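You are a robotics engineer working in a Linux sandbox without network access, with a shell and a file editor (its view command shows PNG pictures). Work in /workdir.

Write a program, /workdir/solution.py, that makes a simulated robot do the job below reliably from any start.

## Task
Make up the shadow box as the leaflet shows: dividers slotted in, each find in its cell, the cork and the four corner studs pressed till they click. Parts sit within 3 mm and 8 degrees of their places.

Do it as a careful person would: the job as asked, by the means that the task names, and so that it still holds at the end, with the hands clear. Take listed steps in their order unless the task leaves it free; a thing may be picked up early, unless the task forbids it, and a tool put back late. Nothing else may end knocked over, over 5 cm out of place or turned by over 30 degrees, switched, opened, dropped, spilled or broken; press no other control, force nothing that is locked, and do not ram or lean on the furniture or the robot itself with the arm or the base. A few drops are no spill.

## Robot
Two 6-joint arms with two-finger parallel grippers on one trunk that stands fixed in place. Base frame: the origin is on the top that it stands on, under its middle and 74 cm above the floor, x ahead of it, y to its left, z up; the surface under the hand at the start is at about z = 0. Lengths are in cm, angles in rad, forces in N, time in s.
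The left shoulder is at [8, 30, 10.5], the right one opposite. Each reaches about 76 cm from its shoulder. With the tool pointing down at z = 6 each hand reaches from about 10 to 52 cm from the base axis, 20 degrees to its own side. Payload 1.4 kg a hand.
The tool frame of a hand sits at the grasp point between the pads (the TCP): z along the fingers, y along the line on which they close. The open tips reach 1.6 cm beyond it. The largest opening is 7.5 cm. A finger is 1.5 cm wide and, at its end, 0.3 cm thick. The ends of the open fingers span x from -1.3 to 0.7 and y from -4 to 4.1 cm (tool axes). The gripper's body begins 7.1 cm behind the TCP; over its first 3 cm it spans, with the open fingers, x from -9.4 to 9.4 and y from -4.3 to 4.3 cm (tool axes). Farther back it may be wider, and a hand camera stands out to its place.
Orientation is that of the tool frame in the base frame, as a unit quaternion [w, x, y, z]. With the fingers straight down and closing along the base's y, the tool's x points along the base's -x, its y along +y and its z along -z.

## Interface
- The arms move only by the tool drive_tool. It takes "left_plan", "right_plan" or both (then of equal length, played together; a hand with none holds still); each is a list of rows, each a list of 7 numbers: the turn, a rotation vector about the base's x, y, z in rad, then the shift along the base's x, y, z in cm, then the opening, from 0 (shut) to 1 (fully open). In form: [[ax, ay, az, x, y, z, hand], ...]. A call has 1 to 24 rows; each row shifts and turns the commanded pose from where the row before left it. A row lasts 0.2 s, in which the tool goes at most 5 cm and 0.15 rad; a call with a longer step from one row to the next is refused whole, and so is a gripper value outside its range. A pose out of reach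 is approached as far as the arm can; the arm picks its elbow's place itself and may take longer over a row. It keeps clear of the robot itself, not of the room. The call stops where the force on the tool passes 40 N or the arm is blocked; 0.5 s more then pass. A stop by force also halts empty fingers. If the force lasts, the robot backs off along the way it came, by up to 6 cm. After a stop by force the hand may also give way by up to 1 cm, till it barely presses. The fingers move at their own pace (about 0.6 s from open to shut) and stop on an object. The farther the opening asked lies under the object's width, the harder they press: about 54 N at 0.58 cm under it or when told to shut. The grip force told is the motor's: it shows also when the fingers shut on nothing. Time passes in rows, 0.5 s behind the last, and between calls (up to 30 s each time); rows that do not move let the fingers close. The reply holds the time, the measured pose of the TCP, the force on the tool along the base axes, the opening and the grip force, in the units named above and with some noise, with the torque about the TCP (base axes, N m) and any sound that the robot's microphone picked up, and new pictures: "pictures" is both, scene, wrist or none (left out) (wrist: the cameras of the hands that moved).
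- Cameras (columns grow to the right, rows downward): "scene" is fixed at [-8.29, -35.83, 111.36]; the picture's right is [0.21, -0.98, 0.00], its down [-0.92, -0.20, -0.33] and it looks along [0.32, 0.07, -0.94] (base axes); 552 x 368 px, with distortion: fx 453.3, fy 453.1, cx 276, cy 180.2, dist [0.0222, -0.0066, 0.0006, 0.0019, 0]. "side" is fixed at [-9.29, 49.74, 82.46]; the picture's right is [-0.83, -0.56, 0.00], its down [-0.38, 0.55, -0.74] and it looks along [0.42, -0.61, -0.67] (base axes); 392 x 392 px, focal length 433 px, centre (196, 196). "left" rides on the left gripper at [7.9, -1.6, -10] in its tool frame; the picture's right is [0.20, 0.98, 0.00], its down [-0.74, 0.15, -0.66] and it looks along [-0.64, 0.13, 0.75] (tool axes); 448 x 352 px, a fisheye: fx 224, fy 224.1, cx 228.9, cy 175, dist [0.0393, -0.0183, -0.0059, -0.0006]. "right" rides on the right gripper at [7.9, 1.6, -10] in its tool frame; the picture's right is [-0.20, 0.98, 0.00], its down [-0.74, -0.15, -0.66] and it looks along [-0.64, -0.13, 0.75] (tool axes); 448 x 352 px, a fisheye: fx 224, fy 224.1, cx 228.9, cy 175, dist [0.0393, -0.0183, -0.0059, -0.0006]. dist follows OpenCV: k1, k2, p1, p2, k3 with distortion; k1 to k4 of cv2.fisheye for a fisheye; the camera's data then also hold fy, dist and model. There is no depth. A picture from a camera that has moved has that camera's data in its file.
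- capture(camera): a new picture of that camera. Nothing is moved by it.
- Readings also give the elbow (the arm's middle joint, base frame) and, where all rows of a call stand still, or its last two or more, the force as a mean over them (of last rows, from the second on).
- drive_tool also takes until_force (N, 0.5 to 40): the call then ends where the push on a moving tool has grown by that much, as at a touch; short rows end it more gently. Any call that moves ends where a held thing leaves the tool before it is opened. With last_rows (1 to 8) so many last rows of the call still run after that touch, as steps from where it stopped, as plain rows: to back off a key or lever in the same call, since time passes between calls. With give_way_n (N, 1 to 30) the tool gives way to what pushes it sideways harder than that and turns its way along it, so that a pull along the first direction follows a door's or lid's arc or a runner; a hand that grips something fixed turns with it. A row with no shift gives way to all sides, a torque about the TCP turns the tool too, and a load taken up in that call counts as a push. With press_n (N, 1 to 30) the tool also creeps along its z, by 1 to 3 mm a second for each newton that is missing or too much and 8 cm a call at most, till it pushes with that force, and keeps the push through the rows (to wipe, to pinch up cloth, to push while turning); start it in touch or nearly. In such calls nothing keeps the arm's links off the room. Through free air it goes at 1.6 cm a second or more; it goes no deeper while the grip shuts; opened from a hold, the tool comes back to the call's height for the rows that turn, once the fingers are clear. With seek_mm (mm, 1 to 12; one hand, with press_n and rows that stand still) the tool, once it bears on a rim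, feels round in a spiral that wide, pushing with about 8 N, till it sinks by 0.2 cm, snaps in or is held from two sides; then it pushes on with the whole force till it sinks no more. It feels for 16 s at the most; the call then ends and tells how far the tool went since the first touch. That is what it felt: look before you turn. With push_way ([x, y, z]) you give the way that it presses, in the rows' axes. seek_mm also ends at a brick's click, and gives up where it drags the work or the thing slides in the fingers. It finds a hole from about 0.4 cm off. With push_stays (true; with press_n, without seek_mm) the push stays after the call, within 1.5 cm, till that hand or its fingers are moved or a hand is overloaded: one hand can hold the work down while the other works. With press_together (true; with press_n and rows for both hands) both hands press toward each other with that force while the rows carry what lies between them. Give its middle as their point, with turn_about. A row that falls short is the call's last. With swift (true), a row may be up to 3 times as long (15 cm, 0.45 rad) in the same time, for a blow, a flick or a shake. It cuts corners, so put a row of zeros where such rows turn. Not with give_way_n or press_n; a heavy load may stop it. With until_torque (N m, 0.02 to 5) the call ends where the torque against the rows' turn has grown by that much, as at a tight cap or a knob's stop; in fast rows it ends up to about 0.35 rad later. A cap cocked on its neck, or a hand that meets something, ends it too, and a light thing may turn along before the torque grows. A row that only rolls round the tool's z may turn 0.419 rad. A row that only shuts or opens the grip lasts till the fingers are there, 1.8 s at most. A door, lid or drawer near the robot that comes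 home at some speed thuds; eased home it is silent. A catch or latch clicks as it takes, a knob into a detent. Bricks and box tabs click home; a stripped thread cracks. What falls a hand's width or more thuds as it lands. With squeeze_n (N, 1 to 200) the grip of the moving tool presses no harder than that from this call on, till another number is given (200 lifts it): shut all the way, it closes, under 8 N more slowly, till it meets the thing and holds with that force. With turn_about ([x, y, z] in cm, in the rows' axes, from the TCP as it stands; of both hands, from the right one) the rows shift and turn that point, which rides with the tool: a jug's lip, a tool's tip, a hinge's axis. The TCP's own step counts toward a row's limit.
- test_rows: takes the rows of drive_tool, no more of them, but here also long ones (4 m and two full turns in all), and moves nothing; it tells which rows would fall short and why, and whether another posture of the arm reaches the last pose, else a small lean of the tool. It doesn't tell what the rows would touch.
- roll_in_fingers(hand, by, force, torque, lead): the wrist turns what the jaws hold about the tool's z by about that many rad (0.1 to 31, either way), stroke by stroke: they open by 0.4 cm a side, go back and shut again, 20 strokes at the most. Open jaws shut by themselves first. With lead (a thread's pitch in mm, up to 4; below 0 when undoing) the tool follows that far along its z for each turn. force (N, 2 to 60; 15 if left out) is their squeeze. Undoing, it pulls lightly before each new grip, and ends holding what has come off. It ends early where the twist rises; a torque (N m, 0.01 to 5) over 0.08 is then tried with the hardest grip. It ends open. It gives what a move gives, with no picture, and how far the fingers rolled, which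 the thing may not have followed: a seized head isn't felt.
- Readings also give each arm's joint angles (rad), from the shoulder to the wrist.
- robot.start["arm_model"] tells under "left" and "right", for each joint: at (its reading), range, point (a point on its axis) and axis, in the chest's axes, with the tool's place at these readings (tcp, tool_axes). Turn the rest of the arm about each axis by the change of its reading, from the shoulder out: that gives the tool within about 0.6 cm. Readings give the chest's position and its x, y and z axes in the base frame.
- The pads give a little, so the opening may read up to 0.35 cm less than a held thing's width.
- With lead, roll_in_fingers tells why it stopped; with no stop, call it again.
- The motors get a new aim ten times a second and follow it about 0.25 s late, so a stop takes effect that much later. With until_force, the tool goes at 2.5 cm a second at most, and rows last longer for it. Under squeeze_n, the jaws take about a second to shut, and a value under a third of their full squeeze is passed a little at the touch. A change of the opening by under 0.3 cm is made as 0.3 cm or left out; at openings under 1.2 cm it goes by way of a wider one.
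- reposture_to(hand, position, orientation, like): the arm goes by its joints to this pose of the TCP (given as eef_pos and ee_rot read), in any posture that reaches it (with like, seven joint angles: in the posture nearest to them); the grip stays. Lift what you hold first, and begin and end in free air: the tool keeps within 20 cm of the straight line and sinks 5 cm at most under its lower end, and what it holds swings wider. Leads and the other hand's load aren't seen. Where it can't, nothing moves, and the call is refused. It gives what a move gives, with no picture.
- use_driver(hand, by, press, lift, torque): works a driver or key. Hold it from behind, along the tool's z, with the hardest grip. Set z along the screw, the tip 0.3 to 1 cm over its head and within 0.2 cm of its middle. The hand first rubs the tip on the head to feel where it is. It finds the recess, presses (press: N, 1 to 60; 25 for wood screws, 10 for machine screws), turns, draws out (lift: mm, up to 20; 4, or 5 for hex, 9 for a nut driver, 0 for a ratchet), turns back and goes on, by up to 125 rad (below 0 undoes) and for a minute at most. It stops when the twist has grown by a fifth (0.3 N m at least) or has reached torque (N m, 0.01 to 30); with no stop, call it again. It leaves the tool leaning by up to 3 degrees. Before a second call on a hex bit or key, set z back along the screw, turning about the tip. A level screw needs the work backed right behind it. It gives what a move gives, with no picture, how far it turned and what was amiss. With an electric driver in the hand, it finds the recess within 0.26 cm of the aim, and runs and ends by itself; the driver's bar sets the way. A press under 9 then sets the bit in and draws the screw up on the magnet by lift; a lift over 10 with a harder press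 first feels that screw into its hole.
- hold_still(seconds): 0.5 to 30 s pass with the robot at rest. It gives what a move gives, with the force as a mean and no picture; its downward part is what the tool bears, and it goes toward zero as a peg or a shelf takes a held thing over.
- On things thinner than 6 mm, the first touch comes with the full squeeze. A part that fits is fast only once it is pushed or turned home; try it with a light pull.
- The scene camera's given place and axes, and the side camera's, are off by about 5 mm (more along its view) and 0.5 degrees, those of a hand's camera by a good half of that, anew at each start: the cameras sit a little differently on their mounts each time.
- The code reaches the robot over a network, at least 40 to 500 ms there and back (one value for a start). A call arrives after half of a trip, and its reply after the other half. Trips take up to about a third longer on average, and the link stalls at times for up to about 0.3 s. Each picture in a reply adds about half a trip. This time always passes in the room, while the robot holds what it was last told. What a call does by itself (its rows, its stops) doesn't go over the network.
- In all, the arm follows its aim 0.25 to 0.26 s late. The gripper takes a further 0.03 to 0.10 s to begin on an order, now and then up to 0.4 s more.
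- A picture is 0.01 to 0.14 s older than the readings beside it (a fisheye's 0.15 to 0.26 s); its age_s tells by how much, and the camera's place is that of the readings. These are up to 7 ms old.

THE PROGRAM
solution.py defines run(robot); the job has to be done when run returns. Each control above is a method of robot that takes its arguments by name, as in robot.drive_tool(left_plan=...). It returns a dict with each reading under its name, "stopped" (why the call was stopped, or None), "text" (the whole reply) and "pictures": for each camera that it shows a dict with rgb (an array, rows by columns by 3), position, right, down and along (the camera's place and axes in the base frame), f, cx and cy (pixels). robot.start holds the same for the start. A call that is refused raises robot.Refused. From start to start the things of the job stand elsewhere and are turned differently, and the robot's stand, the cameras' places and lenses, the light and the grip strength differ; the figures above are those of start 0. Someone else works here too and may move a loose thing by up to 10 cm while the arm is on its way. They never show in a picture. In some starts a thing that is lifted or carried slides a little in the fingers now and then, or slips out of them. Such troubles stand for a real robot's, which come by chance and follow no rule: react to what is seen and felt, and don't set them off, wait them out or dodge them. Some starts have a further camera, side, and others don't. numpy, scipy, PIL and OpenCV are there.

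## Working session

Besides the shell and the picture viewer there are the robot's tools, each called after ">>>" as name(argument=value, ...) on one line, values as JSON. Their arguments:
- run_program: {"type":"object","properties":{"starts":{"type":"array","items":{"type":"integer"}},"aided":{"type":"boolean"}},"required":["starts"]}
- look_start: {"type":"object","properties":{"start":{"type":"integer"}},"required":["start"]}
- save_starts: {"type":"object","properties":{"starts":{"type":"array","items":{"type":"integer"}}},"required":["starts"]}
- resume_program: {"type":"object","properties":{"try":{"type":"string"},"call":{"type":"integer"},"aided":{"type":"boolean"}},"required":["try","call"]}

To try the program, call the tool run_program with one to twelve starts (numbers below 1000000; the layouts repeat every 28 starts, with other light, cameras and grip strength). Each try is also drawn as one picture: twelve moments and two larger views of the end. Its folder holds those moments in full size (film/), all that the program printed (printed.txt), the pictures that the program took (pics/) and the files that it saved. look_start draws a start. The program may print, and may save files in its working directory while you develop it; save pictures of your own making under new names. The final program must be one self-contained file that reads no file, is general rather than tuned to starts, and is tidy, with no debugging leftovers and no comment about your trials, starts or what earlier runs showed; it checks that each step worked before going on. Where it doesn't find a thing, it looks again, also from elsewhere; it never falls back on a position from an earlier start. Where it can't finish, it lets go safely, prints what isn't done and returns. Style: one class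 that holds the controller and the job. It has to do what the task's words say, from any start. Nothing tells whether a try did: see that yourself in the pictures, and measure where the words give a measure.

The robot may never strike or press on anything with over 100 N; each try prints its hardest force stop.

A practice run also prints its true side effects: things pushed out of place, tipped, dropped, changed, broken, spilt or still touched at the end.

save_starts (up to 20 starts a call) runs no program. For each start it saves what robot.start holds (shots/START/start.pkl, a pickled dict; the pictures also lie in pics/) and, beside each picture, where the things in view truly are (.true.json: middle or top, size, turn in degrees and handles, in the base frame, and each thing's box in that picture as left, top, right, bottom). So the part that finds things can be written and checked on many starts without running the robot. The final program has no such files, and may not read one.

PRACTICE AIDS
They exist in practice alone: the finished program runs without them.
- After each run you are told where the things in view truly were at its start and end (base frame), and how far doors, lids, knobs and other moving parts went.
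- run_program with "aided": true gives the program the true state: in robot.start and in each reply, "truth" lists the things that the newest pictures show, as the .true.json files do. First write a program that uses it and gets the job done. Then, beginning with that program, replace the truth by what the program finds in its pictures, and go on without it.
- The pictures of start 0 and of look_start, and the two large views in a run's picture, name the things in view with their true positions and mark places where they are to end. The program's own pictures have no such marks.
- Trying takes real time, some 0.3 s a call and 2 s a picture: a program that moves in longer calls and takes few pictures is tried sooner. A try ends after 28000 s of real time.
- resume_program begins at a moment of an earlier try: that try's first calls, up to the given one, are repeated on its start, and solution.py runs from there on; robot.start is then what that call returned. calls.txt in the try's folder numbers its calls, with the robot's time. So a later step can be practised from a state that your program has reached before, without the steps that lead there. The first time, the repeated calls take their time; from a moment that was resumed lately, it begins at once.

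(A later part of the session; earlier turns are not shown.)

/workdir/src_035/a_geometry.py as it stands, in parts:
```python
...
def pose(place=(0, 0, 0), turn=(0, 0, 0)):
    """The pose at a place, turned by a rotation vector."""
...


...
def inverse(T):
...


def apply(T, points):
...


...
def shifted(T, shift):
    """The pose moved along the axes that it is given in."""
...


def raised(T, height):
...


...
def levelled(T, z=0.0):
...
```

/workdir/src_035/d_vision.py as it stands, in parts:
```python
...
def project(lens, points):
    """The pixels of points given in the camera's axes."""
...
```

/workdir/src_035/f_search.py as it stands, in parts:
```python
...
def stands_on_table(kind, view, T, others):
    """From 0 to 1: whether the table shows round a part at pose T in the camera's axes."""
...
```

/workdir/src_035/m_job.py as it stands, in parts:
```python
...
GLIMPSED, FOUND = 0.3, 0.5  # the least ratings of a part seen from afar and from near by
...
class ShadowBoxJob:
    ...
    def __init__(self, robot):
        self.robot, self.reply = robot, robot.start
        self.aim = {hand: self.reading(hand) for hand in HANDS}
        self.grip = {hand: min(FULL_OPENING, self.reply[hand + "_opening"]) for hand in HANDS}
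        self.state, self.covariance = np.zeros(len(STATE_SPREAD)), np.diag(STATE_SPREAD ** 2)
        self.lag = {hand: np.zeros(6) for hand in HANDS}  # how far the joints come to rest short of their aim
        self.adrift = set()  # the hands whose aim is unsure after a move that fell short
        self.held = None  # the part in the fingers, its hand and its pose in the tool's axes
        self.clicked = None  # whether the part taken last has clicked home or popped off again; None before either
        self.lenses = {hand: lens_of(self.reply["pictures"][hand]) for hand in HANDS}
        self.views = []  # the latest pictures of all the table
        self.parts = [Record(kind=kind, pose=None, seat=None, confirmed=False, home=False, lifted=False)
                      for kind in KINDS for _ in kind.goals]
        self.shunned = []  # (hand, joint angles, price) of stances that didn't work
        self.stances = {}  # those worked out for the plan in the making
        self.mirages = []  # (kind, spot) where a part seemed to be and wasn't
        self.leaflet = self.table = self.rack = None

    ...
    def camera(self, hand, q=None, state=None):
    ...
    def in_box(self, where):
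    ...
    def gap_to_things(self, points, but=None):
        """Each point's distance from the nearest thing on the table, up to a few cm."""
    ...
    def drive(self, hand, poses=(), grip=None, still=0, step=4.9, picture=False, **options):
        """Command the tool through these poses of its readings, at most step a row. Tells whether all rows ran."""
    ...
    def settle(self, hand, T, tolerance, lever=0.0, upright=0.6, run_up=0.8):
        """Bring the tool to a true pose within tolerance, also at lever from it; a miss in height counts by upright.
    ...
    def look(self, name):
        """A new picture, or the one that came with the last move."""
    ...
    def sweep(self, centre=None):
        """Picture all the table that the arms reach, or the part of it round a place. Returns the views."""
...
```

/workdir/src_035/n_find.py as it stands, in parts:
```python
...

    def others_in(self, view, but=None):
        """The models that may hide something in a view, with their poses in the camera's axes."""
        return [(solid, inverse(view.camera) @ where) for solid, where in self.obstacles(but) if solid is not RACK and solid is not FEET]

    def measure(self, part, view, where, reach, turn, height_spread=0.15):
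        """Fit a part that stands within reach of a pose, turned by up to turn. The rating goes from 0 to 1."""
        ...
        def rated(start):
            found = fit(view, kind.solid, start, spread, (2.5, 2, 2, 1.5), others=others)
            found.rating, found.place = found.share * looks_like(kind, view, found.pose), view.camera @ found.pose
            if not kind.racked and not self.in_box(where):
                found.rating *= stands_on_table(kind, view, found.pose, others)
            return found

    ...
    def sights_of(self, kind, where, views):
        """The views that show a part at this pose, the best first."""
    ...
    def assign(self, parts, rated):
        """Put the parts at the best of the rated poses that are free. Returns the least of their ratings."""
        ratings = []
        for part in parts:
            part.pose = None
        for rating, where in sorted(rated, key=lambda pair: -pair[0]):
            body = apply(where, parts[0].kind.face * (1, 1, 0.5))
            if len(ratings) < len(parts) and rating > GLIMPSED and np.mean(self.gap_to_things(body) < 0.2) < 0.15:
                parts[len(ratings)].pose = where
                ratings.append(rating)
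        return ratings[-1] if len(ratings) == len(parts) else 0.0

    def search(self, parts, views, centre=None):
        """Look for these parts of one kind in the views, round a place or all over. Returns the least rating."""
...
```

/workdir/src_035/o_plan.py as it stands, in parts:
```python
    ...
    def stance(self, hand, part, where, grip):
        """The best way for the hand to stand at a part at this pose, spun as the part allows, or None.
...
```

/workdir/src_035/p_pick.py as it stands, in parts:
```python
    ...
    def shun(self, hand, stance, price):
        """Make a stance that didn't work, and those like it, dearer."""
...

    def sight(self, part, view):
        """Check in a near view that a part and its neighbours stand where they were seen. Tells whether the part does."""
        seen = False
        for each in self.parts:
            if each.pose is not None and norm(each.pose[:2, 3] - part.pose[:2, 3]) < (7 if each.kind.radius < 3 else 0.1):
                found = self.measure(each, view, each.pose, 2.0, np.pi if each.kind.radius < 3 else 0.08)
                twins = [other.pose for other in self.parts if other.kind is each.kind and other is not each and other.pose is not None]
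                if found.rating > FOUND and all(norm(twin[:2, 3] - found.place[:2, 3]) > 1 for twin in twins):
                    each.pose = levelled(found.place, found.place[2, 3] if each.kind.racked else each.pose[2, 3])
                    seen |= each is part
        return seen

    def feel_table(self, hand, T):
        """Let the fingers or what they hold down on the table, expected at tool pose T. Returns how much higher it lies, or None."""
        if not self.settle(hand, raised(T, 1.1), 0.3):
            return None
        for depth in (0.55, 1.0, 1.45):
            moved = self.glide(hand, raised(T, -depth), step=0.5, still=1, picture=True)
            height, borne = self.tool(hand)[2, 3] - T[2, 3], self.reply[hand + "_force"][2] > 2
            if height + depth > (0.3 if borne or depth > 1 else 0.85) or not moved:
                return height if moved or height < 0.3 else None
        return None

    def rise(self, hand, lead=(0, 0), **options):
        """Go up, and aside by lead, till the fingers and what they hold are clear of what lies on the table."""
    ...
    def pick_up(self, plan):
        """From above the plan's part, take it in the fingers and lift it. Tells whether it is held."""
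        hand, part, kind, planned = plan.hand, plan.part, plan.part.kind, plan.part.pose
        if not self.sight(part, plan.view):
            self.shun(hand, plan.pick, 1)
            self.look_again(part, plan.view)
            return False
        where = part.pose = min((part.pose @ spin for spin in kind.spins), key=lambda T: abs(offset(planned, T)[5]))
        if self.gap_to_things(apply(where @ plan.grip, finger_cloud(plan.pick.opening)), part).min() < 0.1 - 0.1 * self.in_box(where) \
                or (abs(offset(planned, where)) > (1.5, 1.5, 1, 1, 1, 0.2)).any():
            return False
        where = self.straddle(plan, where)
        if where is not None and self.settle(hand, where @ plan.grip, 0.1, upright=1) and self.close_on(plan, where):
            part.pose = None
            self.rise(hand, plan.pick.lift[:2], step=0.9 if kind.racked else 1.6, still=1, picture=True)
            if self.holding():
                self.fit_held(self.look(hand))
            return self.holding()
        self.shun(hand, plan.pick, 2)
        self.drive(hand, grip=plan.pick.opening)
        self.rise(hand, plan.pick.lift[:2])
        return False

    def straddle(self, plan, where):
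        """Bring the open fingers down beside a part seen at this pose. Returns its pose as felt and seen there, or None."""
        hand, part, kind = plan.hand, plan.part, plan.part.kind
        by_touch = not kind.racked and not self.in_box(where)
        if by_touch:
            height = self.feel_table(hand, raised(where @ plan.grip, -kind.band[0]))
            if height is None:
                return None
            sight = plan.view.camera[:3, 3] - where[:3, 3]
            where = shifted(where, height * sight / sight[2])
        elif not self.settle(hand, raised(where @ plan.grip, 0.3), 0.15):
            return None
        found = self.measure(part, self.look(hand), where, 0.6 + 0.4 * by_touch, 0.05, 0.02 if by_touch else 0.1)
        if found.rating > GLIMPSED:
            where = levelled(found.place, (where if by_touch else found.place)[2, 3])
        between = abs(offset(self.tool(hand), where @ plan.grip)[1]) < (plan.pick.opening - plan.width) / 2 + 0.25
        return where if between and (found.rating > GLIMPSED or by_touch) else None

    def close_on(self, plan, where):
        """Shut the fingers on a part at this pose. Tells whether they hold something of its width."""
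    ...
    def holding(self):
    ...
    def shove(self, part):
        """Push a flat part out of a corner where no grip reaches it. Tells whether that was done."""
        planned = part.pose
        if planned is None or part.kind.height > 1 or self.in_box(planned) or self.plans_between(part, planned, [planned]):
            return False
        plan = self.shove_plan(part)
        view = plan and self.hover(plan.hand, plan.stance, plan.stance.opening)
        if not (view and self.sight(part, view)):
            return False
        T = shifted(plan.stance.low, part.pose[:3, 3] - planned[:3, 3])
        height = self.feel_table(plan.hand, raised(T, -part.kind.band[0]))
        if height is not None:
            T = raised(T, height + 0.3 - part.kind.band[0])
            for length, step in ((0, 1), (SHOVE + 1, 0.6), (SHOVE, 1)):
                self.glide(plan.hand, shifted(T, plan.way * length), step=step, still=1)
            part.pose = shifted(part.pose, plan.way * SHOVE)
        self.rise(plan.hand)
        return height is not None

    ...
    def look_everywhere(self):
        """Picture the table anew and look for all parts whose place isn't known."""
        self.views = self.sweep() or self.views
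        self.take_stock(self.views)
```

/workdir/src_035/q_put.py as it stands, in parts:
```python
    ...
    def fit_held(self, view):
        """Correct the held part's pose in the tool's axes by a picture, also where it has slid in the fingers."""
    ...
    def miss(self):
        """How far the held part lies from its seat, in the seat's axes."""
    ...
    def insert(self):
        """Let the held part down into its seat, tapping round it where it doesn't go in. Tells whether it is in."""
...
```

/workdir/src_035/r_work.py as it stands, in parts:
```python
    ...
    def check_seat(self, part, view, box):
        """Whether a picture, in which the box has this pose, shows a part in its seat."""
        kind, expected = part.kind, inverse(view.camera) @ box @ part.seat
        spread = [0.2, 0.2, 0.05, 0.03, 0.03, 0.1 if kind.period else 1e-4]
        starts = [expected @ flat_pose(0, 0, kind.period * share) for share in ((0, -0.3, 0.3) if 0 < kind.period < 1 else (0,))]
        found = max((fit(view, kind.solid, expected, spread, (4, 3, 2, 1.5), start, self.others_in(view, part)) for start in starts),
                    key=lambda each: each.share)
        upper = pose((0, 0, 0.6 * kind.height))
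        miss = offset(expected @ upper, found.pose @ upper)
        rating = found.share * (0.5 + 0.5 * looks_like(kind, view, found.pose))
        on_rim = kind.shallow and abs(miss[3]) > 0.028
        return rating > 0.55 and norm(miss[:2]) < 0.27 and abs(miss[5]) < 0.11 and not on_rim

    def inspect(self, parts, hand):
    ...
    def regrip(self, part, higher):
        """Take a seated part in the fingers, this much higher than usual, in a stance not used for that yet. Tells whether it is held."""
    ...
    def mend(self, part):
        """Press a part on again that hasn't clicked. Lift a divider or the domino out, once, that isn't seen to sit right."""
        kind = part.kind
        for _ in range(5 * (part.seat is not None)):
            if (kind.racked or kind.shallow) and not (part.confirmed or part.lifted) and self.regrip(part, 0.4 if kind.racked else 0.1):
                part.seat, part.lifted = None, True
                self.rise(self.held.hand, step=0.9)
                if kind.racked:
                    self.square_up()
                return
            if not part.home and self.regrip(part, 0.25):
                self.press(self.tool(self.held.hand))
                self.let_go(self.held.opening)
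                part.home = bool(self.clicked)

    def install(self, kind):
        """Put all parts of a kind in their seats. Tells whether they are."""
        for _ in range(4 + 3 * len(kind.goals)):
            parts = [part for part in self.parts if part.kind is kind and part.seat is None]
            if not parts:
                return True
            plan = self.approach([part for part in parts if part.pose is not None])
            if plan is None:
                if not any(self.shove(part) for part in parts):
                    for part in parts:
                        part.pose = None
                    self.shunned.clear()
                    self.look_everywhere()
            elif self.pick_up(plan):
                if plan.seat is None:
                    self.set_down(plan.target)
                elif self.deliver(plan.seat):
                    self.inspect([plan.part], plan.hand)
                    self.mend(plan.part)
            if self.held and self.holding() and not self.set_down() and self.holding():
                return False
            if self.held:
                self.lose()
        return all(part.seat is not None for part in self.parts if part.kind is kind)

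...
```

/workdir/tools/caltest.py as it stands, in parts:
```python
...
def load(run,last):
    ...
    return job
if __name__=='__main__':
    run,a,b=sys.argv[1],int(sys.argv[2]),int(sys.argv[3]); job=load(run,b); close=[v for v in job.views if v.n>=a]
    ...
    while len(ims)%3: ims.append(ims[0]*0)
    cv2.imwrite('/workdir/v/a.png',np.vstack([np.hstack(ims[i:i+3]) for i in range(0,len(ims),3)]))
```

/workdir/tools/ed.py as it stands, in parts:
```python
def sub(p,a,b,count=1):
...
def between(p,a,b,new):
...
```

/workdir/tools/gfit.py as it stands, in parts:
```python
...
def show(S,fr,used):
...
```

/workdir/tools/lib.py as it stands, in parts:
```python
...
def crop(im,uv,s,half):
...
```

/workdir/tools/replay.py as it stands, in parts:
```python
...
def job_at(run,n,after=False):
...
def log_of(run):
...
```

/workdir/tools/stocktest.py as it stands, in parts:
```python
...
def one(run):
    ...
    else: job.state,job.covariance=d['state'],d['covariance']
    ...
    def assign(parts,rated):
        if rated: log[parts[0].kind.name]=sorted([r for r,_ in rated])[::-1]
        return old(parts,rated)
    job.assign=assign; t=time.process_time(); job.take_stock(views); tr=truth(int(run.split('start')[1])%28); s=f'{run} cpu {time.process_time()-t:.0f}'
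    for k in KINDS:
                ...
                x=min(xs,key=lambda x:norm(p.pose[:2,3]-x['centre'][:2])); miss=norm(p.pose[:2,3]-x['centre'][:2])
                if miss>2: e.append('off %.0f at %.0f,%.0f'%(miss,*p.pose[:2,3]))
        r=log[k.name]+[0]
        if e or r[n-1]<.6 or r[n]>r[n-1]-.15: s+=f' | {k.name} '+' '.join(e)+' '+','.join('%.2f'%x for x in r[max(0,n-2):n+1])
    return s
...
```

```bash
cd /workdir; sed -n 150,227p src/e_things.py; cat tools/sol_forced.py
```

```text
    steps = np.arange(-90, 91) * 0.15
    plane = np.stack(np.meshgrid(steps, steps[70:111], [0]), -1).reshape(-1, 3)
    tall = (0, 0, 0, 0, -9, 9)
    gap = distance_to(model(solid.cones + tall, solid.blocks + tall), plane)
    spins = [flat_pose(0, 0, turn) for turn in np.arange(0, 2 * np.pi - 0.01, period or 15 * DEG)]
    return Record(name=name, solid=solid, colours=np.array(colours), goals=goals, entry=entry, band=band, holds=holds, period=period,
                  spins=spins, pressed=pressed, play=play, bright=bright, racked=width < 1, shallow=entry - goals[0][2, 3] < 0.3, height=height,
                  radius=norm(plane[gap < 0.1], axis=1).max(), face=plane[gap < -min(0.3, 0.35 * width)] + (0, 0, height),
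                  around=plane[(gap > 0.35) & (gap < 0.8), :2])


def in_cell(column, row, z):
    return [flat_pose(*cell(column, row), 0, z)]


def across(width, teeth=np.inf):
    """The one hold of a round part; on a cog it puts two teeth against each finger."""
    return [(width, 0, 0, 2 * np.pi * 0.2 / teeth + np.pi / 2)]


WOOD = (0.4, 0.07), (0.6, 0.09)
KINDS = [  # in the leaflet's order
    kind_of("long divider", divider_model(12.13, (-6, 0, 6), True), WOOD, [flat_pose(0, 0, 0, FLOOR)], RIM, (1.3, 2.55),
            [(0.4, -4.2, 0, 0), (0.4, 1.6, 0, 0)], np.pi, play=0.05),
    kind_of("short divider", divider_model(6.41, (0,), False), WOOD, [flat_pose(x, 0, np.pi / 2, FLOOR) for x in (-6, 0, 6)],
            RIM, (1.3, 2.55), [(0.4, -2.2, 0, 0), (0.4, 1.6, 0, 0)], np.pi, play=0.05),
    kind_of("bottle", BOTTLE, ((-0.35, -0.07), (-1.3, -0.11)), in_cell(2, 1, FLOOR), 1.29, (1.0, 2.0), across(2.0), play=0.05),
    kind_of("teal spool", SPOOL, ((-0.7, 0.34), (-1.05, 0.51)), in_cell(3, -1, FLOOR), 2.52, (1.5, 2.8), across(2.35)),
    kind_of("red spool", SPOOL, ((0.8, -0.37), (1.25, -0.54)), in_cell(0, 1, FLOOR), 2.52, (1.5, 2.8), across(2.35)),
    kind_of("cork", CORK, ((0.62, 0.12), (0.8, 0.12)), in_cell(2, 1, FLOOR + 2.6), FLOOR + 3.1, (0.7, 1.4), across(1.6), pressed=True),
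    kind_of("large bead", disc_model(1.46), ((0.5, -0.02), (1.5, 0.11)), in_cell(0, -1, 2.13), 4.1, (0.1, 0.8), across(3.0)),
    kind_of("large cog", cog_model(14, 1.66, 0.18), ((0.5, 0.14), (1.0, 0.29)), in_cell(3, 1, 2.13), 4.1, (0.1, 0.8),
            across(3.35, 14), 2 * np.pi / 14),
    kind_of("small bead", disc_model(1.0), ((0.0, 0.28), (0.12, 0.55)), in_cell(0, -1, 2.93), 4.1, (0.15, 0.8), across(2.1)),
    kind_of("small cog", cog_model(10, 1.12, 0.16), ((-0.08, 0.01), (0.0, 0.02)), in_cell(3, 1, 2.93), 4.1, (0.15, 0.8),
            across(2.25, 10), 2 * np.pi / 10, bright=True),
    kind_of("thimble", THIMBLE, ((-0.08, 0.02), (0.06, 0.04)), in_cell(2, -1, 1.56), 2.96, (0.3, 1.1), across(1.75)),
    kind_of("domino", domino_model(), ((-0.07, 0.02), (0.18, 0.04)), in_cell(1, -1, 2.2), 2.42, (0.35, 0.9),
            [(2.2, 0, 0, np.pi / 2), (4.4, 0, 0, 0)], np.pi, bright=True),
    kind_of("mask", mask_model(), ((0.05, 0.01), (0.24, 0.02)), in_cell(1, 1, 2.31), 2.78, (0.1, 0.9),
            [(3.1, 0, -0.37, -np.pi / 2), (3.1, 0, -0.37, np.pi / 2), (4.5, 0, 0, 0), (4.5, 0, 0, np.pi)], 2 * np.pi),
    kind_of("corner stud", STUD, ((0.5, 0.17), (1.35, 0.38)), [flat_pose(*pin, 0, RIM) for pin in CORNER_PINS], 3.7, (0.15, 0.6),
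            across(1.25), pressed=True)]
LEANS = np.array([0, 10, -10, 20, -20, 30, -30, 38, -38, 45]) * DEG
CELL_POINTS = np.array([(x, y, 2) for x in np.linspace(-12, 12, 7) for y in (-6, 0, 6)])
PAD = np.array([(x, 0, z) for z in np.arange(TIP, -1.3, -0.05) for x in np.arange(0.63, -3, -0.05)
                if x > np.interp(z, (-1.25, TIP), (-3.0, -0.5))])


def hold_pose(kind, hold, lean, aside=0.0):
    """The tool's pose in a part's axes: the fingers' lowest corner at the foot of its band, the pads' middle aside from the hold."""
    T = tool_pose((0, 0, 0), 0, lean)
    pad = apply(T, PAD)
    lift = kind.band[0] - pad[:, 2].min()
    touching = pad[pad[:, 2] + lift < min(kind.band[1], kind.band[0] + 0.8)]
    return flat_pose(*hold[1:]) @ shifted(T, (aside - touching[:, 0].mean(), 0, lift))


def grips_of(kind):
    """All ways to grip a part, the handiest first; each has a width, a price and the tool's pose in the part's axes."""
    grips = [Record(width=hold[0], pose=hold_pose(kind, hold, lean, aside),
                    price=4 * lean ** 2 + 4 * abs(aside) + 1.5 * (hold[0] > kind.holds[0][0]))
             for hold in kind.holds for lean in LEANS for aside in ((0,) if kind.racked or lean > 0.55 else (0, 0.55, -0.55))]
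    return sorted(grips, key=lambda grip: grip.price)


GRIPS = {kind.name: grips_of(kind) for kind in KINDS}
LEAFLET_WIDTH, LEAFLET_HEIGHT, LEAFLET_LEAN = 21.0, 28.0, 30 * DEG  # half the width; the height along its slope


def leaflet_gap(points):
    """The distance of points from the leaflet and its stand; its foot lies along y and it leans toward x."""
    x, y, z = points.T
    sin, cos = np.sin(LEAFLET_LEAN), np.cos(LEAFLET_LEAN)
    gaps = np.stack([np.maximum(z * sin - x * cos, x - 22), abs(y) - LEAFLET_WIDTH, z - LEAFLET_HEIGHT * cos])
    return norm(np.maximum(gaps, 0), axis=0) + np.minimum(gaps.max(0), 0)


import sys; sys.path.insert(0,'/workdir/tools')
from devjob import *
import resource,traceback
class Forced(Dev):
    """exercises the repairs: one long and one short divider count as unseen, the cork and one stud are not pressed at first"""
    done=set()
    def inspect(s,parts,hand):
        super().inspect(parts,hand); p=parts[0]
        if len(parts)==1 and p.kind.racked and p.kind.name not in s.done and (p.kind.radius>10 or len(s.free_seats(p.kind))==1):
            s.done.add(p.kind.name); p.confirmed=False; s.log('FORCED unseen')
    def press(s,touch,hard=True):
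        if s.held.part.seat is None and s.held.part.kind.name not in s.done: return s.glide(s.held.hand,raised(touch,-0.3),3,step=0.6,still=1)
        super().press(touch,hard)
    def mend(s,part):
        if part.kind.pressed: s.done.add(part.kind.name)
        super().mend(part)
class Shover(Dev):
    done=set(); forcing=False
    def plans_between(s,part,source,*a):
        return None if s.forcing and source is part.pose else super().plans_between(part,source,*a)
    def approach(s,parts):
        if parts and parts[0].kind.name in ('large cog','domino','mask','corner stud') and parts[0].kind.name not in s.done:
            s.done.add(parts[0].kind.name); s.forcing=True; s.shove(parts[0]); s.forcing=False
        return super().approach(parts)
class Rimmer(Dev):
    """the domino is put 0.2 too near at first"""
    off=True
    def deliver(s,goal):
        if s.held.part.kind.shallow and s.off:
            s.off=False; sight=(inverse(s.held.pose)@s.mount(s.held.hand))[:3,3]; s.held.pose=s.held.pose@pose(-0.3*sight/sight[2]); s.log('FORCED rim')
            s.match_held=lambda *a: Record(shift=0,merit=0.3); r=super().deliver(goal); del s.match_held; return r
        return super().deliver(goal)
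    def snap(s,name):
        if 'match_held' not in s.__dict__: super().snap(name)
def run(robot):
    n=int(os.getcwd().split('start')[-1])
    job=(Forced if n in FORCED else Rimmer if n in (216,217,218) else Dev)(Rec(robot)); job.patience=16; job.limit=2400; job.log(SOURCE)
    for stage in (job.make_up,job.wind_up):
        try: stage()
        except Abort: print('aborted'); job.patience=999
        except Exception as e: job.log('EXC',traceback.format_exc()); print('EXC',repr(e)[:100])
    m=[p.kind.name for p in job.parts if p.seat is None]; print('missing',len(m),m[:1],'unseen',[p.kind.name for p in job.parts if p.seat is not None and not p.confirmed],'loose',[p.kind.name for p in job.parts if p.seat is not None and not p.home])
FORCED=(178,179,181)
```

```bash
cd /workdir; cat > /tmp/w/t27.py <<'E'
import sys,re,glob
for d in sorted(x for a in sys.argv[1:] for x in glob.glob(f'/workdir/runs/{a}*')):
    on=False; s=''
    for l in open(d+'/log.txt'):
        if 'PLAN' in l: on='PLAN domino' in l and 'relay' not in l; s+=(' L'+re.search(r'lean (\d+)',l)[1]+' w'+re.search(r' w([\d.]+)',l)[1]) if on else ''
        if not on: continue
        m=re.search(r'miss \[(\S+) (\S+) (\S+)\]',l)
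        for key,c in (('lower_to','T'),('WIGGLE','W'),('work_in','P'),('insert ','=')):
            if key in l and m and not (key=='insert ' and 'WIGGLE' in l): s+=f' {c}'+(f'{m[1]},{m[3]}' if c!='P' else m[3]); break
        m=re.search(r'(SEATED|UNSEEN) domino .*\[(\S+) (\S+) \S+\] \[(\S+) (\S+)',l)
        if m: s+=f' | {m[2]},{m[3]} tilt {m[4]},{m[5]}'; on=False
    print(d.split('/')[-1].replace('_start','/'),s.replace('0.','.'))
E
python /tmp/w/t27.py 032 033 034 035
```

```text
032/158  L0 w2.2 T-.03,.09 P.06 =-.05,.16 | .04,-.03 tilt 6,1
032/159  L10 w2.2 T-.06,-.05 T-.05,-.03 =-.08,-.01 | .00,-.02 tilt 4,8
032/161  L0 w2.2 T-.06,.06 P.02 =-.04,.08 | .06,.04 tilt 10,-1
032/162  L10 w2.2 T-.08,.05 P.02 =-.09,.09 | .04,-.02 tilt 7,-4
032/168  L30 w2.2 T-.17,-.05 T-.19,-.01 T-.02,.13 W-.49,.14 P.13 T-.22,-.02 T-.06,.09 P.04 =-.11,.11 | -.03,.03 tilt 5,4
032/169  L0 w2.2 T.00,.14 W.04,.16 P.14 =.04,.21 | -.01,.04 tilt 14,3
032/170  L20 w2.2 T-.08,-.04 T-.10,-.00 =-.15,.26 | .01,-.02 tilt 12,-4
032/172  L20 w2.2 L0 w2.2 T-.08,.05 =-.02,.06 | .05,-.01 tilt -16,4
032/173  L10 w2.2 T-.11,-.03 =-.10,.03 | -.01,-.02 tilt -8,4
032/174  L10 w2.2 T.01,.18 W-.05,.18 P.16 =-.05,.22 | .06,.01 tilt 12,-1
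032/175  L10 w2.2 T-.04,-.07 =-.05,-.03 | -.02,.03 tilt 8,6
032/177  L0 w2.2 T-.09,.10 P.05 =-.07,.15 | .05,.03 tilt 4,4
033/163  L0 w2.2 T.01,.05 =-.02,.07 | -.01,.01 tilt 6,6
033/164  L20 w2.2 T.05,.15 W-.16,.17 P.05 T-.06,.15 W-.17,.14 P-.01 =-.11,.19 | -.03,.01 tilt -11,4
033/165  L0 w2.2 T-.05,.01 =-.04,.06 | .01,.03 tilt 7,-7
033/166  L10 w2.2 T.04,.12 W.02,.11 P.09 =.01,.16 | -.03,.02 tilt 11,-6
033/178  L10 w2.2 T-.03,.06 P.02 =-.06,.08 | .04,.03 tilt 4,-0
033/179 
033/181  L10 w2.2 T-.04,.19 W.01,.21 P.18 =-.04,.24 | -.02,-.00 tilt 12,-2
033/182  L20 w2.2 T.02,.13 W.13,.15 P.02 =.03,.18 | -.01,-.02 tilt -3,1
033/188  L0 w2.2 T.09,.18 W.16,.13 P.09 =.08,.17 | -.02,.03 tilt 15,4
033/195  L10 w2.2 T-.03,.05 =.01,.08 | -.02,.02 tilt 8,-1
033/203  L0 w2.2 T-.06,.06 P.04 =-.02,.08 | .03,.03 tilt 6,3
033/205  L0 w2.2 L0 w2.2 T.04,.07 P.02 =.04,.08 | -.04,.01 tilt 8,-7
034/165  L0 w2.2 T.08,.14 W.08,.13 P.10 =.12,.17 | -.01,-.10 tilt -33,2
034/179  L20 w2.2 T.03,.25 W-.00,.26 P.21 =-.05,.31 | .00,-.02 tilt 6,2
034/206  L0 w2.2 L0 w2.2 T.01,.23 W.10,.22 P.16 =-.02,.28 | .03,.03 tilt 14,5
034/207  L10 w2.2 T-.08,.09 P.04 =-.03,.12 | -.03,.04 tilt 6,-3
034/208  L0 w2.2 T-.01,.01 =-.02,.03 | .04,-.03 tilt 4,2
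034/209  L10 w2.2 T.01,.17 W.02,.17 P.15 =-.04,.23 | -.04,.02 tilt 11,-4
034/210  L30 w2.2 T-.04,.15 W-.15,.15 P.10 =-.10,.21 | .04,.03 tilt 8,7
034/211  L20 w2.2 T.01,.06 P.02 =-.00,.04 | .02,-.07 tilt -49,-1
034/212  L10 w2.2 T-.03,.08 P.01 =-.00,.13 | -.03,-.01 tilt 12,1
034/213  L0 w2.2 T-.09,-.09 =-.08,-.02 | -.03,.04 tilt 5,3
034/214  L0 w2.2 T-.04,.03 =-.08,.04 | -.01,.03 tilt 3,3
034/215  L10 w2.2 T-.06,.15 W.01,.14 P.09 =-.08,.17 | -.04,.03 tilt 2,-2
035/216  L0 w2.2 T-.00,-.02 =-.00,.00 | .03,-.12 tilt -34,4
035/217 
035/218  L10 w2.2 T-.07,.22 W-.02,.21 P.12 =-.05,.22 | -.01,-.19 tilt -43,-2
035/219  L0 w2.2 T-.00,-.05 =-.05,-.03 | .04,.01 tilt 6,2
035/220  L20 w2.2 T.07,.19 W-.13,.20 P.09 T.06,.21 W-.16,.19 P.11 T.07,.23 W-.09,.23 P.14 T-.06,.05 P-.07 =-.06,.09 | .03,.04 tilt -7,-1
035/221  L0 w2.2 T-.05,.09 P.07 =-.05,.14 | -.00,-.01 tilt 5,-1
035/222  L10 w2.2 T-.04,.01 =-.05,.04 | .01,-.01 tilt 7,-4
035/223  L10 w2.2 T-.03,.08 P.03 =.01,.11 | -.02,-.01 tilt 12,-2
035/224  L30 w2.2 T-.12,-.09 T-.14,-.06 T-.05,-.05 =-.11,-.05 | -.07,-.01 tilt 5,4
035/225  L0 w2.2 T-.03,-.02 =-.02,.01 | .05,-.01 tilt 9,5
035/226  L20 w2.2 T.04,.14 W-.12,-.02 T.03,.14 W-.15,-.06 T.11,.14 W.08,.16 P.05 =-.02,.18 | -.02,-.03 tilt -45,0
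035/227 
```

```bash
cd /workdir; cat > /tmp/w/e7.py <<'E'
import sys; sys.path.insert(0,'/workdir/tools')
from ed import *
sub('src/m_job.py',"""Record(kind=kind, pose=None, seat=None, confirmed=False, home=False, lifted=False)
                      for""","""Record(kind=kind, pose=None, seat=None, misses=0, confirmed=False, tilted=False, home=False, lifted=False)
                      for""")
sub('src/n_find.py',"""    def others_in(self""",'''    def is_vacant(self, part, where):
        """Whether nothing else is known to stand where a part would at this pose."""
        kind = part.kind
        body = apply(where, kind.face * (1, 1, 0.5 if kind.racked else 0.3 / kind.height))
        return np.mean(self.gap_to_things(body, part) < 0.2) < 0.15

    def others_in(self''')
sub('src/n_find.py',"""                found.rating *= stands_on_table(kind, view, found.pose, others)
""","""                found.rating *= stands_on_table(kind, view, found.pose, others) * (1 if self.is_vacant(part, levelled(found.place)) else 0.5)
""")
sub('src/n_find.py',"""            body = apply(where, parts[0].kind.face * (1, 1, 0.5))
            if len(ratings) < len(parts) and rating > GLIMPSED and np.mean(self.gap_to_things(body) < 0.2) < 0.15:
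""","""            if len(ratings) < len(parts) and rating > GLIMPSED and self.is_vacant(parts[len(ratings)], where):
""")
between('src/p_pick.py',"    def sight(self, part, view):","    def feel_table",'''    def sight(self, part, view):
        """Measure in a near view where a part and its neighbours stand.

        Returns how much higher than reckoned the part seems to stand, or None where it doesn't show.
        """
        height = None
        for each in self.parts:
            kind, expected = each.kind, each.pose
            if expected is not None and norm(expected[:2, 3] - part.pose[:2, 3]) < (0.1 if kind.racked else 7):
                on_table = not kind.racked and not self.in_box(expected)
                found = self.measure(each, view, expected, 2.0, 0.08 if kind.racked else np.pi, 0.6 if on_table else 0.15)
                twins = [other.pose for other in self.parts if other.kind is kind and other is not each and other.pose is not None]
                if found.rating > FOUND and all(norm(twin[:2, 3] - found.place[:2, 3]) > 1 for twin in twins):
                    each.pose = levelled(found.place, (found.place if kind.racked else expected)[2, 3])
                    height = found.place[2, 3] - each.pose[2, 3] if each is part else height
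        return height

''')
sub('src/p_pick.py',"for depth in (0.55, 1.0, 1.45):","for depth in (0.55, 1.0, 1.45, 1.9, 2.35):")
sub('src/p_pick.py',"""        if not self.sight(part, plan.view):
""","""        height = self.sight(part, plan.view)
        if height is None:
""")
between('src/p_pick.py',"        where = self.straddle(plan, where)","    def straddle",'''        where = self.straddle(plan, raised(where, height))
        if where is not None and self.settle(hand, where @ plan.grip, 0.1, upright=1):
            if self.close_on(plan, where):
                part.pose, part.misses = None, 0
                self.rise(hand, plan.pick.lift[:2], step=0.9 if kind.racked else 1.6, still=1, picture=True)
                if self.holding():
                    self.fit_held(self.look(hand))
                return self.holding()
            part.misses += 1
            if part.misses == 3:  # something else is being taken for it
                self.mirages.append((kind, part.pose[:2, 3]))
                part.pose, part.misses = None, 0
        self.shun(hand, plan.pick, 2)
        self.drive(hand, grip=plan.pick.opening)
        self.rise(hand, plan.pick.lift[:2])
        return False

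''')
sub('src/p_pick.py',"""        if not (view and self.sight(part, view)):
            return False
        T = shifted(plan.stance.low, part.pose[:3, 3] - planned[:3, 3])
""","""        height = self.sight(part, view) if view else None
        if height is None:
            return False
        T = shifted(plan.stance.low, part.pose[:3, 3] - planned[:3, 3] + (0, 0, height))
""")
sub('src/p_pick.py','''        """Picture the table anew and look for all parts whose place isn't known."""
        self.views = self.sweep() or self.views
''','''        """Picture the table anew and look for all loose parts afresh."""
        self.views = self.sweep() or self.views
        for part in self.parts:
            part.pose = None
''')
sub('src/r_work.py',"""                    for part in parts:
                        part.pose = None
                    self.shunned.clear()""","""                    self.shunned.clear()""")
sub('src/r_work.py',"range(4 + 3 * len(kind.goals))","range(9 + 3 * len(kind.goals))")
sub('src/r_work.py',"""        on_rim = kind.shallow and abs(miss[3]) > 0.028
        return rating > 0.55 and norm(miss[:2]) < 0.27 and abs(miss[5]) < 0.11 and not on_rim
""","""        part.tilted = kind.shallow and abs(miss[3]) > 0.028  # one end lies on the rim of its recess
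        return rating > 0.55 and norm(miss[:2]) < 0.27 and abs(miss[5]) < 0.11
""")
sub('src/r_work.py',"""            if (kind.racked or kind.shallow) and not (part.confirmed or part.lifted) and self.regrip(part, 0.4 if kind.racked else 0.1):""",
"""            amiss = part.tilted or ((kind.racked or kind.shallow) and not part.confirmed)
            if amiss and not part.lifted and self.regrip(part, 0.4 if kind.racked else 0.1):""")
E
python /tmp/w/e7.py; grep -n "def between" -A8 tools/ed.py; sed -n 28,52p src/p_pick.py; python -c "
import sys; sys.path.insert(0,'tools')
from dev import *
print([(k.name,round(k.radius,2),round(k.height,2)) for k in KINDS])"; cat src/o_plan.py
```

```text
3:def between(p,a,b,new):
4-    p='/workdir/'+p; s=open(p).read(); i=s.index(a); j=s.index(b,i) if b else len(s); open(p,'w').write(s[:i]+new+s[j:])
        """Measure in a near view where a part and its neighbours stand.

        Returns how much higher than reckoned the part seems to stand, or None where it doesn't show.
        """
        height = None
        for each in self.parts:
            kind, expected = each.kind, each.pose
            if expected is not None and norm(expected[:2, 3] - part.pose[:2, 3]) < (0.1 if kind.racked else 7):
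                on_table = not kind.racked and not self.in_box(expected)
                found = self.measure(each, view, expected, 2.0, 0.08 if kind.racked else np.pi, 0.6 if on_table else 0.15)
                twins = [other.pose for other in self.parts if other.kind is kind and other is not each and other.pose is not None]
                if found.rating > FOUND and all(norm(twin[:2, 3] - found.place[:2, 3]) > 1 for twin in twins):
                    each.pose = levelled(found.place, (found.place if kind.racked else expected)[2, 3])
                    height = found.place[2, 3] - each.pose[2, 3] if each is part else height
        return height

    def feel_table(self, hand, T):
        """Let the fingers or what they hold down on the table, expected at tool pose T. Returns how much higher it lies, or None."""
        if not self.settle(hand, raised(T, 1.1), 0.3):
            return None
        for depth in (0.55, 1.0, 1.45, 1.9, 2.35):
            moved = self.glide(hand, raised(T, -depth), step=0.5, still=1, picture=True)
            height, borne = self.tool(hand)[2, 3] - T[2, 3], self.reply[hand + "_force"][2] > 2
            if height + depth > (0.3 if borne or depth > 1 else 0.85) or not moved:
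                return height if moved or height < 0.3 else None
[('long divider', np.float64(12.15), np.float64(2.55)), ('short divider', np.float64(6.45), np.float64(2.55)), ('bottle', np.float64(1.06), np.float64(3.04)), ('teal spool', np.float64(1.24), np.float64(2.8)), ('red spool', np.float64(1.24), np.float64(2.8)), ('cork', np.float64(0.87), np.float64(1.4)), ('large bead', np.float64(1.54), np.float64(0.77)), ('large cog', np.float64(1.7), np.float64(0.78)), ('small bead', np.float64(1.09), np.float64(0.77)), ('small cog', np.float64(1.14), np.float64(0.78)), ('thimble', np.float64(1.05), np.float64(2.14)), ('domino', np.float64(2.48), np.float64(0.86)), ('mask', np.float64(2.27), np.float64(0.88)), ('corner stud', np.float64(0.67), 0.98)]

    # ---- planning

    def stance(self, hand, part, where, grip):
        """The best way for the hand to stand at a part at this pose, spun as the part allows, or None.

        The hand comes from straight above or, where the robot's body is in the way, slantwise along the fingers' width.
        """
        kind, in_box, options = part.kind, self.in_box(where), []
        blank = self.blank_view(hand, grip.width) if in_box else None
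        for spin in kind.spins:
            T = where @ spin @ grip.pose
            low = self.angles_for(hand, raised(T, -0.3))
            slack = guard_gap(low, grip.width + 1.3) if joint_margin(low) > 0.04 else -1
            for lead in (0, 3, -3) if slack > -0.5 else ():
                lift = np.array([lead * T[1, 1], -lead * T[0, 1], CARRY_HEIGHT - where[2, 3]])
                high = self.angles_for(hand, shifted(T, lift + (0, 0, 0.3)))
                margin = min(joint_margin(low), joint_margin(high))
                least = min(slack, guard_gap(high, grip.width + 1.3)) if margin > 0.04 else -1
                if least > -0.5:
                    cost = 0.06 / margin + 0.15 * low[5] ** 2 + 0.5 * (low[4] - np.pi / 2) ** 2 + 3 * max(0.0, 1.5 - least) ** 2
                    cost += 0.1 * abs(lead) + sum(price for side, q, price in self.shunned if side == hand and norm(q - low) < 0.3)
                    if in_box:
                        cost += 0.3 / (0.03 + self.shows(T @ self.mount(hand), blank, apply(self.box(), CELL_POINTS)).mean())
                    options.append(Record(cost=cost, spin=spin, low=T, lift=lift, ends=(low, high), way_in=[low], tight=least < 1.5))
                if in_box or kind.racked or self.held or least > 1.2 or (margin <= 0.04 and slack > 3):
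                    break
        best = None
        for option in sorted(options, key=lambda each: each.cost):
            if option.cost > (best.cost if best else UNREACHABLE):
                break
            gaps = np.min([self.clearances(hand, q, PARKED, loaded=False) for q in option.ends], 0)
            if (gaps > LEAST_ROOM).all():
                self.fit_fingers(option, part, grip, in_box)
                option.cost += max(0.0, 1.5 - gaps.min()) + np.maximum(0.2 - gaps, 0) @ (0, 6, 2, 0, 0)
                option.cost += 0 if in_box else 3 * self.hidden_share(hand, option.low, kind, where)
                if kind.pressed and in_box:
                    give = self.give(hand, option.ends[0])
                    room = guard_gap(option.ends[0] - 22 * give, grip.width)
                    option.way_in.append(option.ends[0] - 18 * give)
                    option.cost += 25 * max(0.0, 18 * norm(give) - 0.2) + 3 * max(0.0, 0.5 - room) ** 2
                    option.cost += 5 * (norm(option.low[:2, 2]) > np.sin(25 * DEG))
                best = cheapest([best, option.cost < UNREACHABLE and option])
        return best

    def fit_fingers(self, stance, part, grip, in_box):
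        """Give a stance the opening that best keeps the fingers off other things, and add what that costs."""
        choices, least = [], -0.15 if self.held else 0.05 if in_box else 0.2
        for spare, price in ((2.0, 3 * stance.tight), (1.3, 0.2), (0.8, 0.6)):
            fingers = apply(stance.low, finger_cloud(grip.width + spare))
            if stance.lift[:2].any():
                fingers = np.vstack([fingers + stance.lift * share for share in (0, 0.2, 0.4)])
            gap = self.gap_to_things(fingers, part).min()
            choices.append((price + 3 * max(0.0, 0.45 - gap) if gap > least else UNREACHABLE, grip.width + spare))
            if gap > 0.45 and price < 1:
                break
        stance.cost, stance.opening = stance.cost + min(choices)[0], min(choices)[1]

    def hidden_share(self, hand, T, kind, where):
        """How much of a part the box hides from the camera of a tool at this pose."""
        back = inverse(self.box())
        return hides(BOX, (back @ T @ self.mount(hand))[:3, 3], apply(back @ where, kind.face[::3] * (1, 1, 0.7))).mean()

    def known_stance(self, hand, part, where, grip):
        key = hand, id(part), where.tobytes(), id(grip)
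        if key not in self.stances:
            self.stances[key] = self.stance(hand, part, where, grip)
        return self.stances[key]

    def plans_between(self, part, source, targets, hands=HANDS):
        """The best plan that takes a part from the source pose to one of the target poses with one hand, or None."""
        best = None
        for grip in GRIPS[part.kind.name]:
            if best and best.cost < grip.price + 1.5:
                break
            for hand in hands:
                pick = self.known_stance(hand, part, source, grip)
                if pick and not (best and best.cost < grip.price + pick.cost + 0.3):
                    for index, target in enumerate(targets):
                        put = self.known_stance(hand, part, target, grip)
                        best = cheapest([best, put and Record(
                            cost=grip.price + pick.cost + put.cost, part=part, hand=hand, pick=pick, width=grip.width,
                            grip=pick.spin @ grip.pose, index=index, target=target, seat=None)])
        return best

    def free_seats(self, kind):
        return [seat for seat in kind.goals if not any(part.seat is seat for part in self.parts)]

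    def direct_plan(self, part, source):
        seats = self.free_seats(part.kind)
        plan = self.plans_between(part, source, [self.box() @ seat for seat in seats])
        if plan:
            plan.seat = seats[plan.index]
        return plan

    def free_spots(self, part):
        """Spots (x, y) on the table with room for the part and the fingers."""
        spots = GRID[::2, ::2].reshape(-1, 2)
        spots = spots[self.open_table(spots, part.kind.radius + 2.5)]
        return spots[self.gap_to_things(np.c_[spots, np.full(len(spots), 0.25)], part) > min(5.9, part.kind.radius + 2.5)]

    def room_round(self, part, where):
        """About how far a part at this pose on the table would be from other things."""
        return self.gap_to_things(apply(raised(where, 0.25), part.kind.face * (1, 1, 0)), part).min() - 0.3

    def relay_plan(self, part):
        """A plan that sets a part down on the table where it can be taken on to its seat, or None."""
        kind, seat, spots = part.kind, self.box() @ self.free_seats(part.kind)[0], self.free_spots(part)
        options, plans = [], []
        for first in HANDS:
            for second in HANDS:
                ends = ((first, part.pose), (second, seat))
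                reaches = [norm(where[:2, 3] - SHOULDER[hand][:2]) for hand, where in ends]
                strain = sum((np.maximum(reach - 42, 0) / 4) ** 2 + (norm(spots - SHOULDER[hand][:2], axis=1) - np.clip(reach, 28, 40)) ** 2 / 30
                             for (hand, _), reach in zip(ends, reaches))
                options += [(strain[i], first, spots[i]) for i in np.argsort(strain)[:12] if max(reaches) < 68]
        for _, hand, spot in sorted(options, key=lambda option: option[0]):
            for yaw in np.arange(0, kind.period, np.pi / 4) if kind.period > 1 else [0]:
                where = flat_pose(*spot, yaw)
                plan = self.room_round(part, where) > 1.7 and self.plans_between(part, part.pose, [where], [hand])
                onward = plan and self.direct_plan(part, where)
                if onward:
                    plan.cost += onward.cost + 1
                    plans.append(plan)
            if len(plans) > 8 or any(plan.cost < 7 for plan in plans):
                break
        return cheapest(plans)

    def shove_plan(self, part):
        """The best plan to push a flat part to where it can be gripped, with the fingers nearly shut, or None."""
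        kind, plans = part.kind, []
        unspun = Record(kind=Record(**{**vars(kind), "spins": kind.spins[:1]}))
        pushes = [(hand, Record(width=0.0, pose=hold_pose(kind, (0, -kind.radius - 1.5, 0, yaw), lean)))
                  for hand in HANDS for yaw in np.arange(4) * np.pi / 2 for lean in LEANS]
        for heading in np.arange(12) * np.pi / 6:
            track = flat_pose(*part.pose[:2, 3], heading)
            lane = [shifted(part.pose, track[:3, 0] * length) for length in np.linspace(1, SHOVE, 4)]
            clear = min(self.room_round(part, where) for where in lane) > 0.3 and self.open_table(lane[-1][:2, 3], kind.radius + 1)
            onward = clear and self.plans_between(part, lane[-1], lane[-1:])
            for hand, grip in pushes if onward else ():
                stance = self.stance(hand, unspun, track, grip)
                way = [stance and self.angles_for(hand, shifted(stance.low, track[:3, 0] * length)) for length in np.linspace(2, SHOVE + 1, 3)]
                if all(joint_margin(q) > 0.04 and guard_gap(q, stance.opening) > 0.3
                       and (self.clearances(hand, q, PARKED) > LEAST_ROOM).all() for q in way):
                    stance.way_in += way
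                    plans.append(Record(cost=stance.cost + onward.cost / 2, hand=hand, stance=stance, way=track[:3, 0]))
        return cheapest(plans)

    def plan_for(self, parts):
        """The best next move for one of these parts of one kind."""
        self.stances.clear()
        plan = cheapest(self.direct_plan(part, part.pose) for part in parts)
        return plan if plan and plan.cost < 7 else cheapest([plan, *map(self.relay_plan, parts)])
```

```bash
cd /workdir; python - <<'E'
import sys; sys.path.insert(0,'/workdir/tools')
from ed import *
sub('src/p_pick.py','''        """Picture the table anew and look for all loose parts afresh."""
        self.views = self.sweep() or self.views
        for part in self.parts:
            part.pose = None
''','''        """Picture the table anew and look for all that lies on it afresh."""
        self.views = self.sweep() or self.views
        for part in self.parts:
            if part.pose is not None and not self.in_box(part.pose):
                part.pose = None
''')
sub('tools/stocktest.py',"if miss>2:","if miss>3.5:")
sub('tools/stocktest.py',"if e or r[n-1]<.6 or r[n]>r[n-1]-.15:","if e or r[n-1]<.6 or (r[n]>r[n-1]-.15 and not k.racked):")
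sub('tools/stocktest.py',"        if rated: log[parts[0].kind.name]=sorted([r for r,_ in rated])[::-1]\n",
"""        if rated:
            S=sorted(rated,key=lambda p:-p[0]); log[parts[0].kind.name]=[r for i,(r,w) in enumerate(S) if all(norm(w[:2,3]-o[:2,3])>1.5 for _,o in S[:i])]
""")
E
time python tools/stocktest.py 035 034 2>&1 | cut -c1-260
```

```text
035_start216 cpu 32
035_start217 cpu 53 | large cog  0.68,0.53 | mask  0.58,0.30
035_start218 cpu 40
035_start219 cpu 38
035_start220 cpu 35
035_start221 cpu 37
035_start222 cpu 35 | corner stud  1.00,0.98,0.97
035_start223 cpu 30
035_start224 cpu 29
035_start225 cpu 34
035_start226 cpu 47 | mask  0.58,0.32
035_start227 cpu 50 | thimble off 51 at -1,-6 0.59,0.56
034_start165 cpu 33
034_start179 cpu 40
034_start206 cpu 47 | bottle  0.61,0.55
034_start207 cpu 33 | thimble off 15 at 2,-40 0.67,0.67
034_start208 cpu 27 | short divider off 8 at 22,15 0.76,0.73,0.72 | small bead off 4 at 42,-61 0.87,0.00
034_start209 cpu 26
034_start210 cpu 33 | domino  0.53,0.28
034_start211 cpu 28
034_start212 cpu 27
034_start213 cpu 27
034_start214 cpu 26
034_start215 cpu 28
real	7m20.581s
user	14m1.444s
sys	0m17.071s
```

```bash
cd /workdir; grep -n "thimble\|LOOK" runs/034_start207/log.txt | cut -c1-140 | head; cat > /tmp/w/t28.py <<'E'
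import sys; sys.path.insert(0,'/workdir/tools')
from caltest import *
def prep(run):
    last=[n for n,t,k,h in log_of(run) if t.startswith('STOCK')][0]; job=load(run,last); d=job_at(run,last+1)
    for k in 'state covariance leaflet table rack parts'.split(): setattr(job,k,getattr(d,k))
    views=[v for v in job.views if v.hand]
    for v in views: v.camera=job.camera(v.hand,v.q)
    return job,views
if __name__=='__main__':
  rows=[]
  for run,spots in (('035_start227',[(-1,-6),(50.7,-7)]),('034_start207',[(2,-40),None])):
    job,views=prep(run); part=[p for p in job.parts if p.kind.name=='thimble'][0]; part.pose=None
    R=[]; old=job.rate_candidate
    def rc(p,w,v): r=old(p,w,v); R.append(r); return r
    job.rate_candidate=rc; job.search([part],views)
    for r,w in sorted(R,key=lambda p:-p[0])[:2]:
        row=[]
        for v in job.sights_of(part.kind,w,views)[:3]:
            f=job.measure(part,v,w,1.3,np.pi); c=project(v.lens,apply(inverse(v.camera)@w,(0,0,1)))
            im=crop(cv2.resize(bgr(v),None,fx=3,fy=3,interpolation=cv2.INTER_CUBIC),c,3,100)
            cv2.putText(im,'%.2f s%.2f n%d'%(f.rating,getattr(f,'share',0),getattr(f,'count',0)),(3,14),0,.5,(255,255,255),1); row.append(im)
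        print(run,'%.2f'%r,w[:2,3].round(1)); rows.append(np.hstack(row+[row[0]*0]*(3-len(row))))
  cv2.imwrite('/workdir/v/a.png',np.vstack([np.hstack(rows[:2]),np.hstack(rows[2:])]))
E
python /tmp/w/t28.py; grep -n "FEET\|^THIMBLE" src/*.py | head
```

```text
303:#314 t611 PLAN thimble right lean 10  cost 3.7 w1.8/3.0 lead 0 gap 0.9 from [2 -40] to [23 -4] 
304:#318 t620  measure thimble 0.28 [0.71 1.41 -0.01 -0.00]
305:#318 t620 LOOK_AGAIN
308:#323 t630 PLAN thimble right lean 0  cost 1.0 w1.8/3.8 lead 0 gap 1.8 from [15 -37] to [23 -4] 
309:#326 t638  measure thimble 0.64 [0.14 0.17 -0.04 0.00]
330:#341 t664 SEATED thimble rating 0.56 share 0.56 n 24 [0.09 0.06 0.01] [12 -2 -0]
509:#484 t910 UNSEEN thimble rating 0.00 share 0.00 n 0 [0.00 0.00 0.00] [0 0 0]
521:#487 t919 SEATED thimble rating 0.92 share 0.92 n 56 [0.13 0.05 0.01] [-0 -9 -0]
035_start227 0.59 [-1.1 -5.5]
035_start227 0.56 [50.8 -6.1]
034_start207 0.67 [  1.9 -40.5]
src/e_things.py:128:FEET = model([(0, 0, 5, 5, 0, 4)], [(6, y, 3.6, 10.1, 0, 0.2) for y in (-30, 30)])  # of the mast and the arms
src/e_things.py:135:THIMBLE = turned_model([(0.96, 0.6, 0, 2.14)], [(0.96, 0), (0.605, 2.14)])
src/m_job.py:96:        found = [(BOX, self.box()), (RACK, self.rack), (FEET, np.eye(4))]
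src/n_find.py:8:                *[distance - points[:, :2] @ (x, y) for x, y, distance in self.table], distance_to(FEET, points + (0, 0, 0.1))]
src/n_find.py:24:        return [(solid, inverse(view.camera) @ where) for solid, where in self.obstacles(but) if solid is not RACK and solid is not FEET]Traceback (most recent call last):
  File "/tmp/w/t28.py", line 22, in <module>
    print(run,'%.2f'%r,w[:2,3].round(1)); rows.append(np.hstack(row+[row[0]*0]*(3-len(row))))
                                                                     ~~~^^^
IndexError: list index out of range
```

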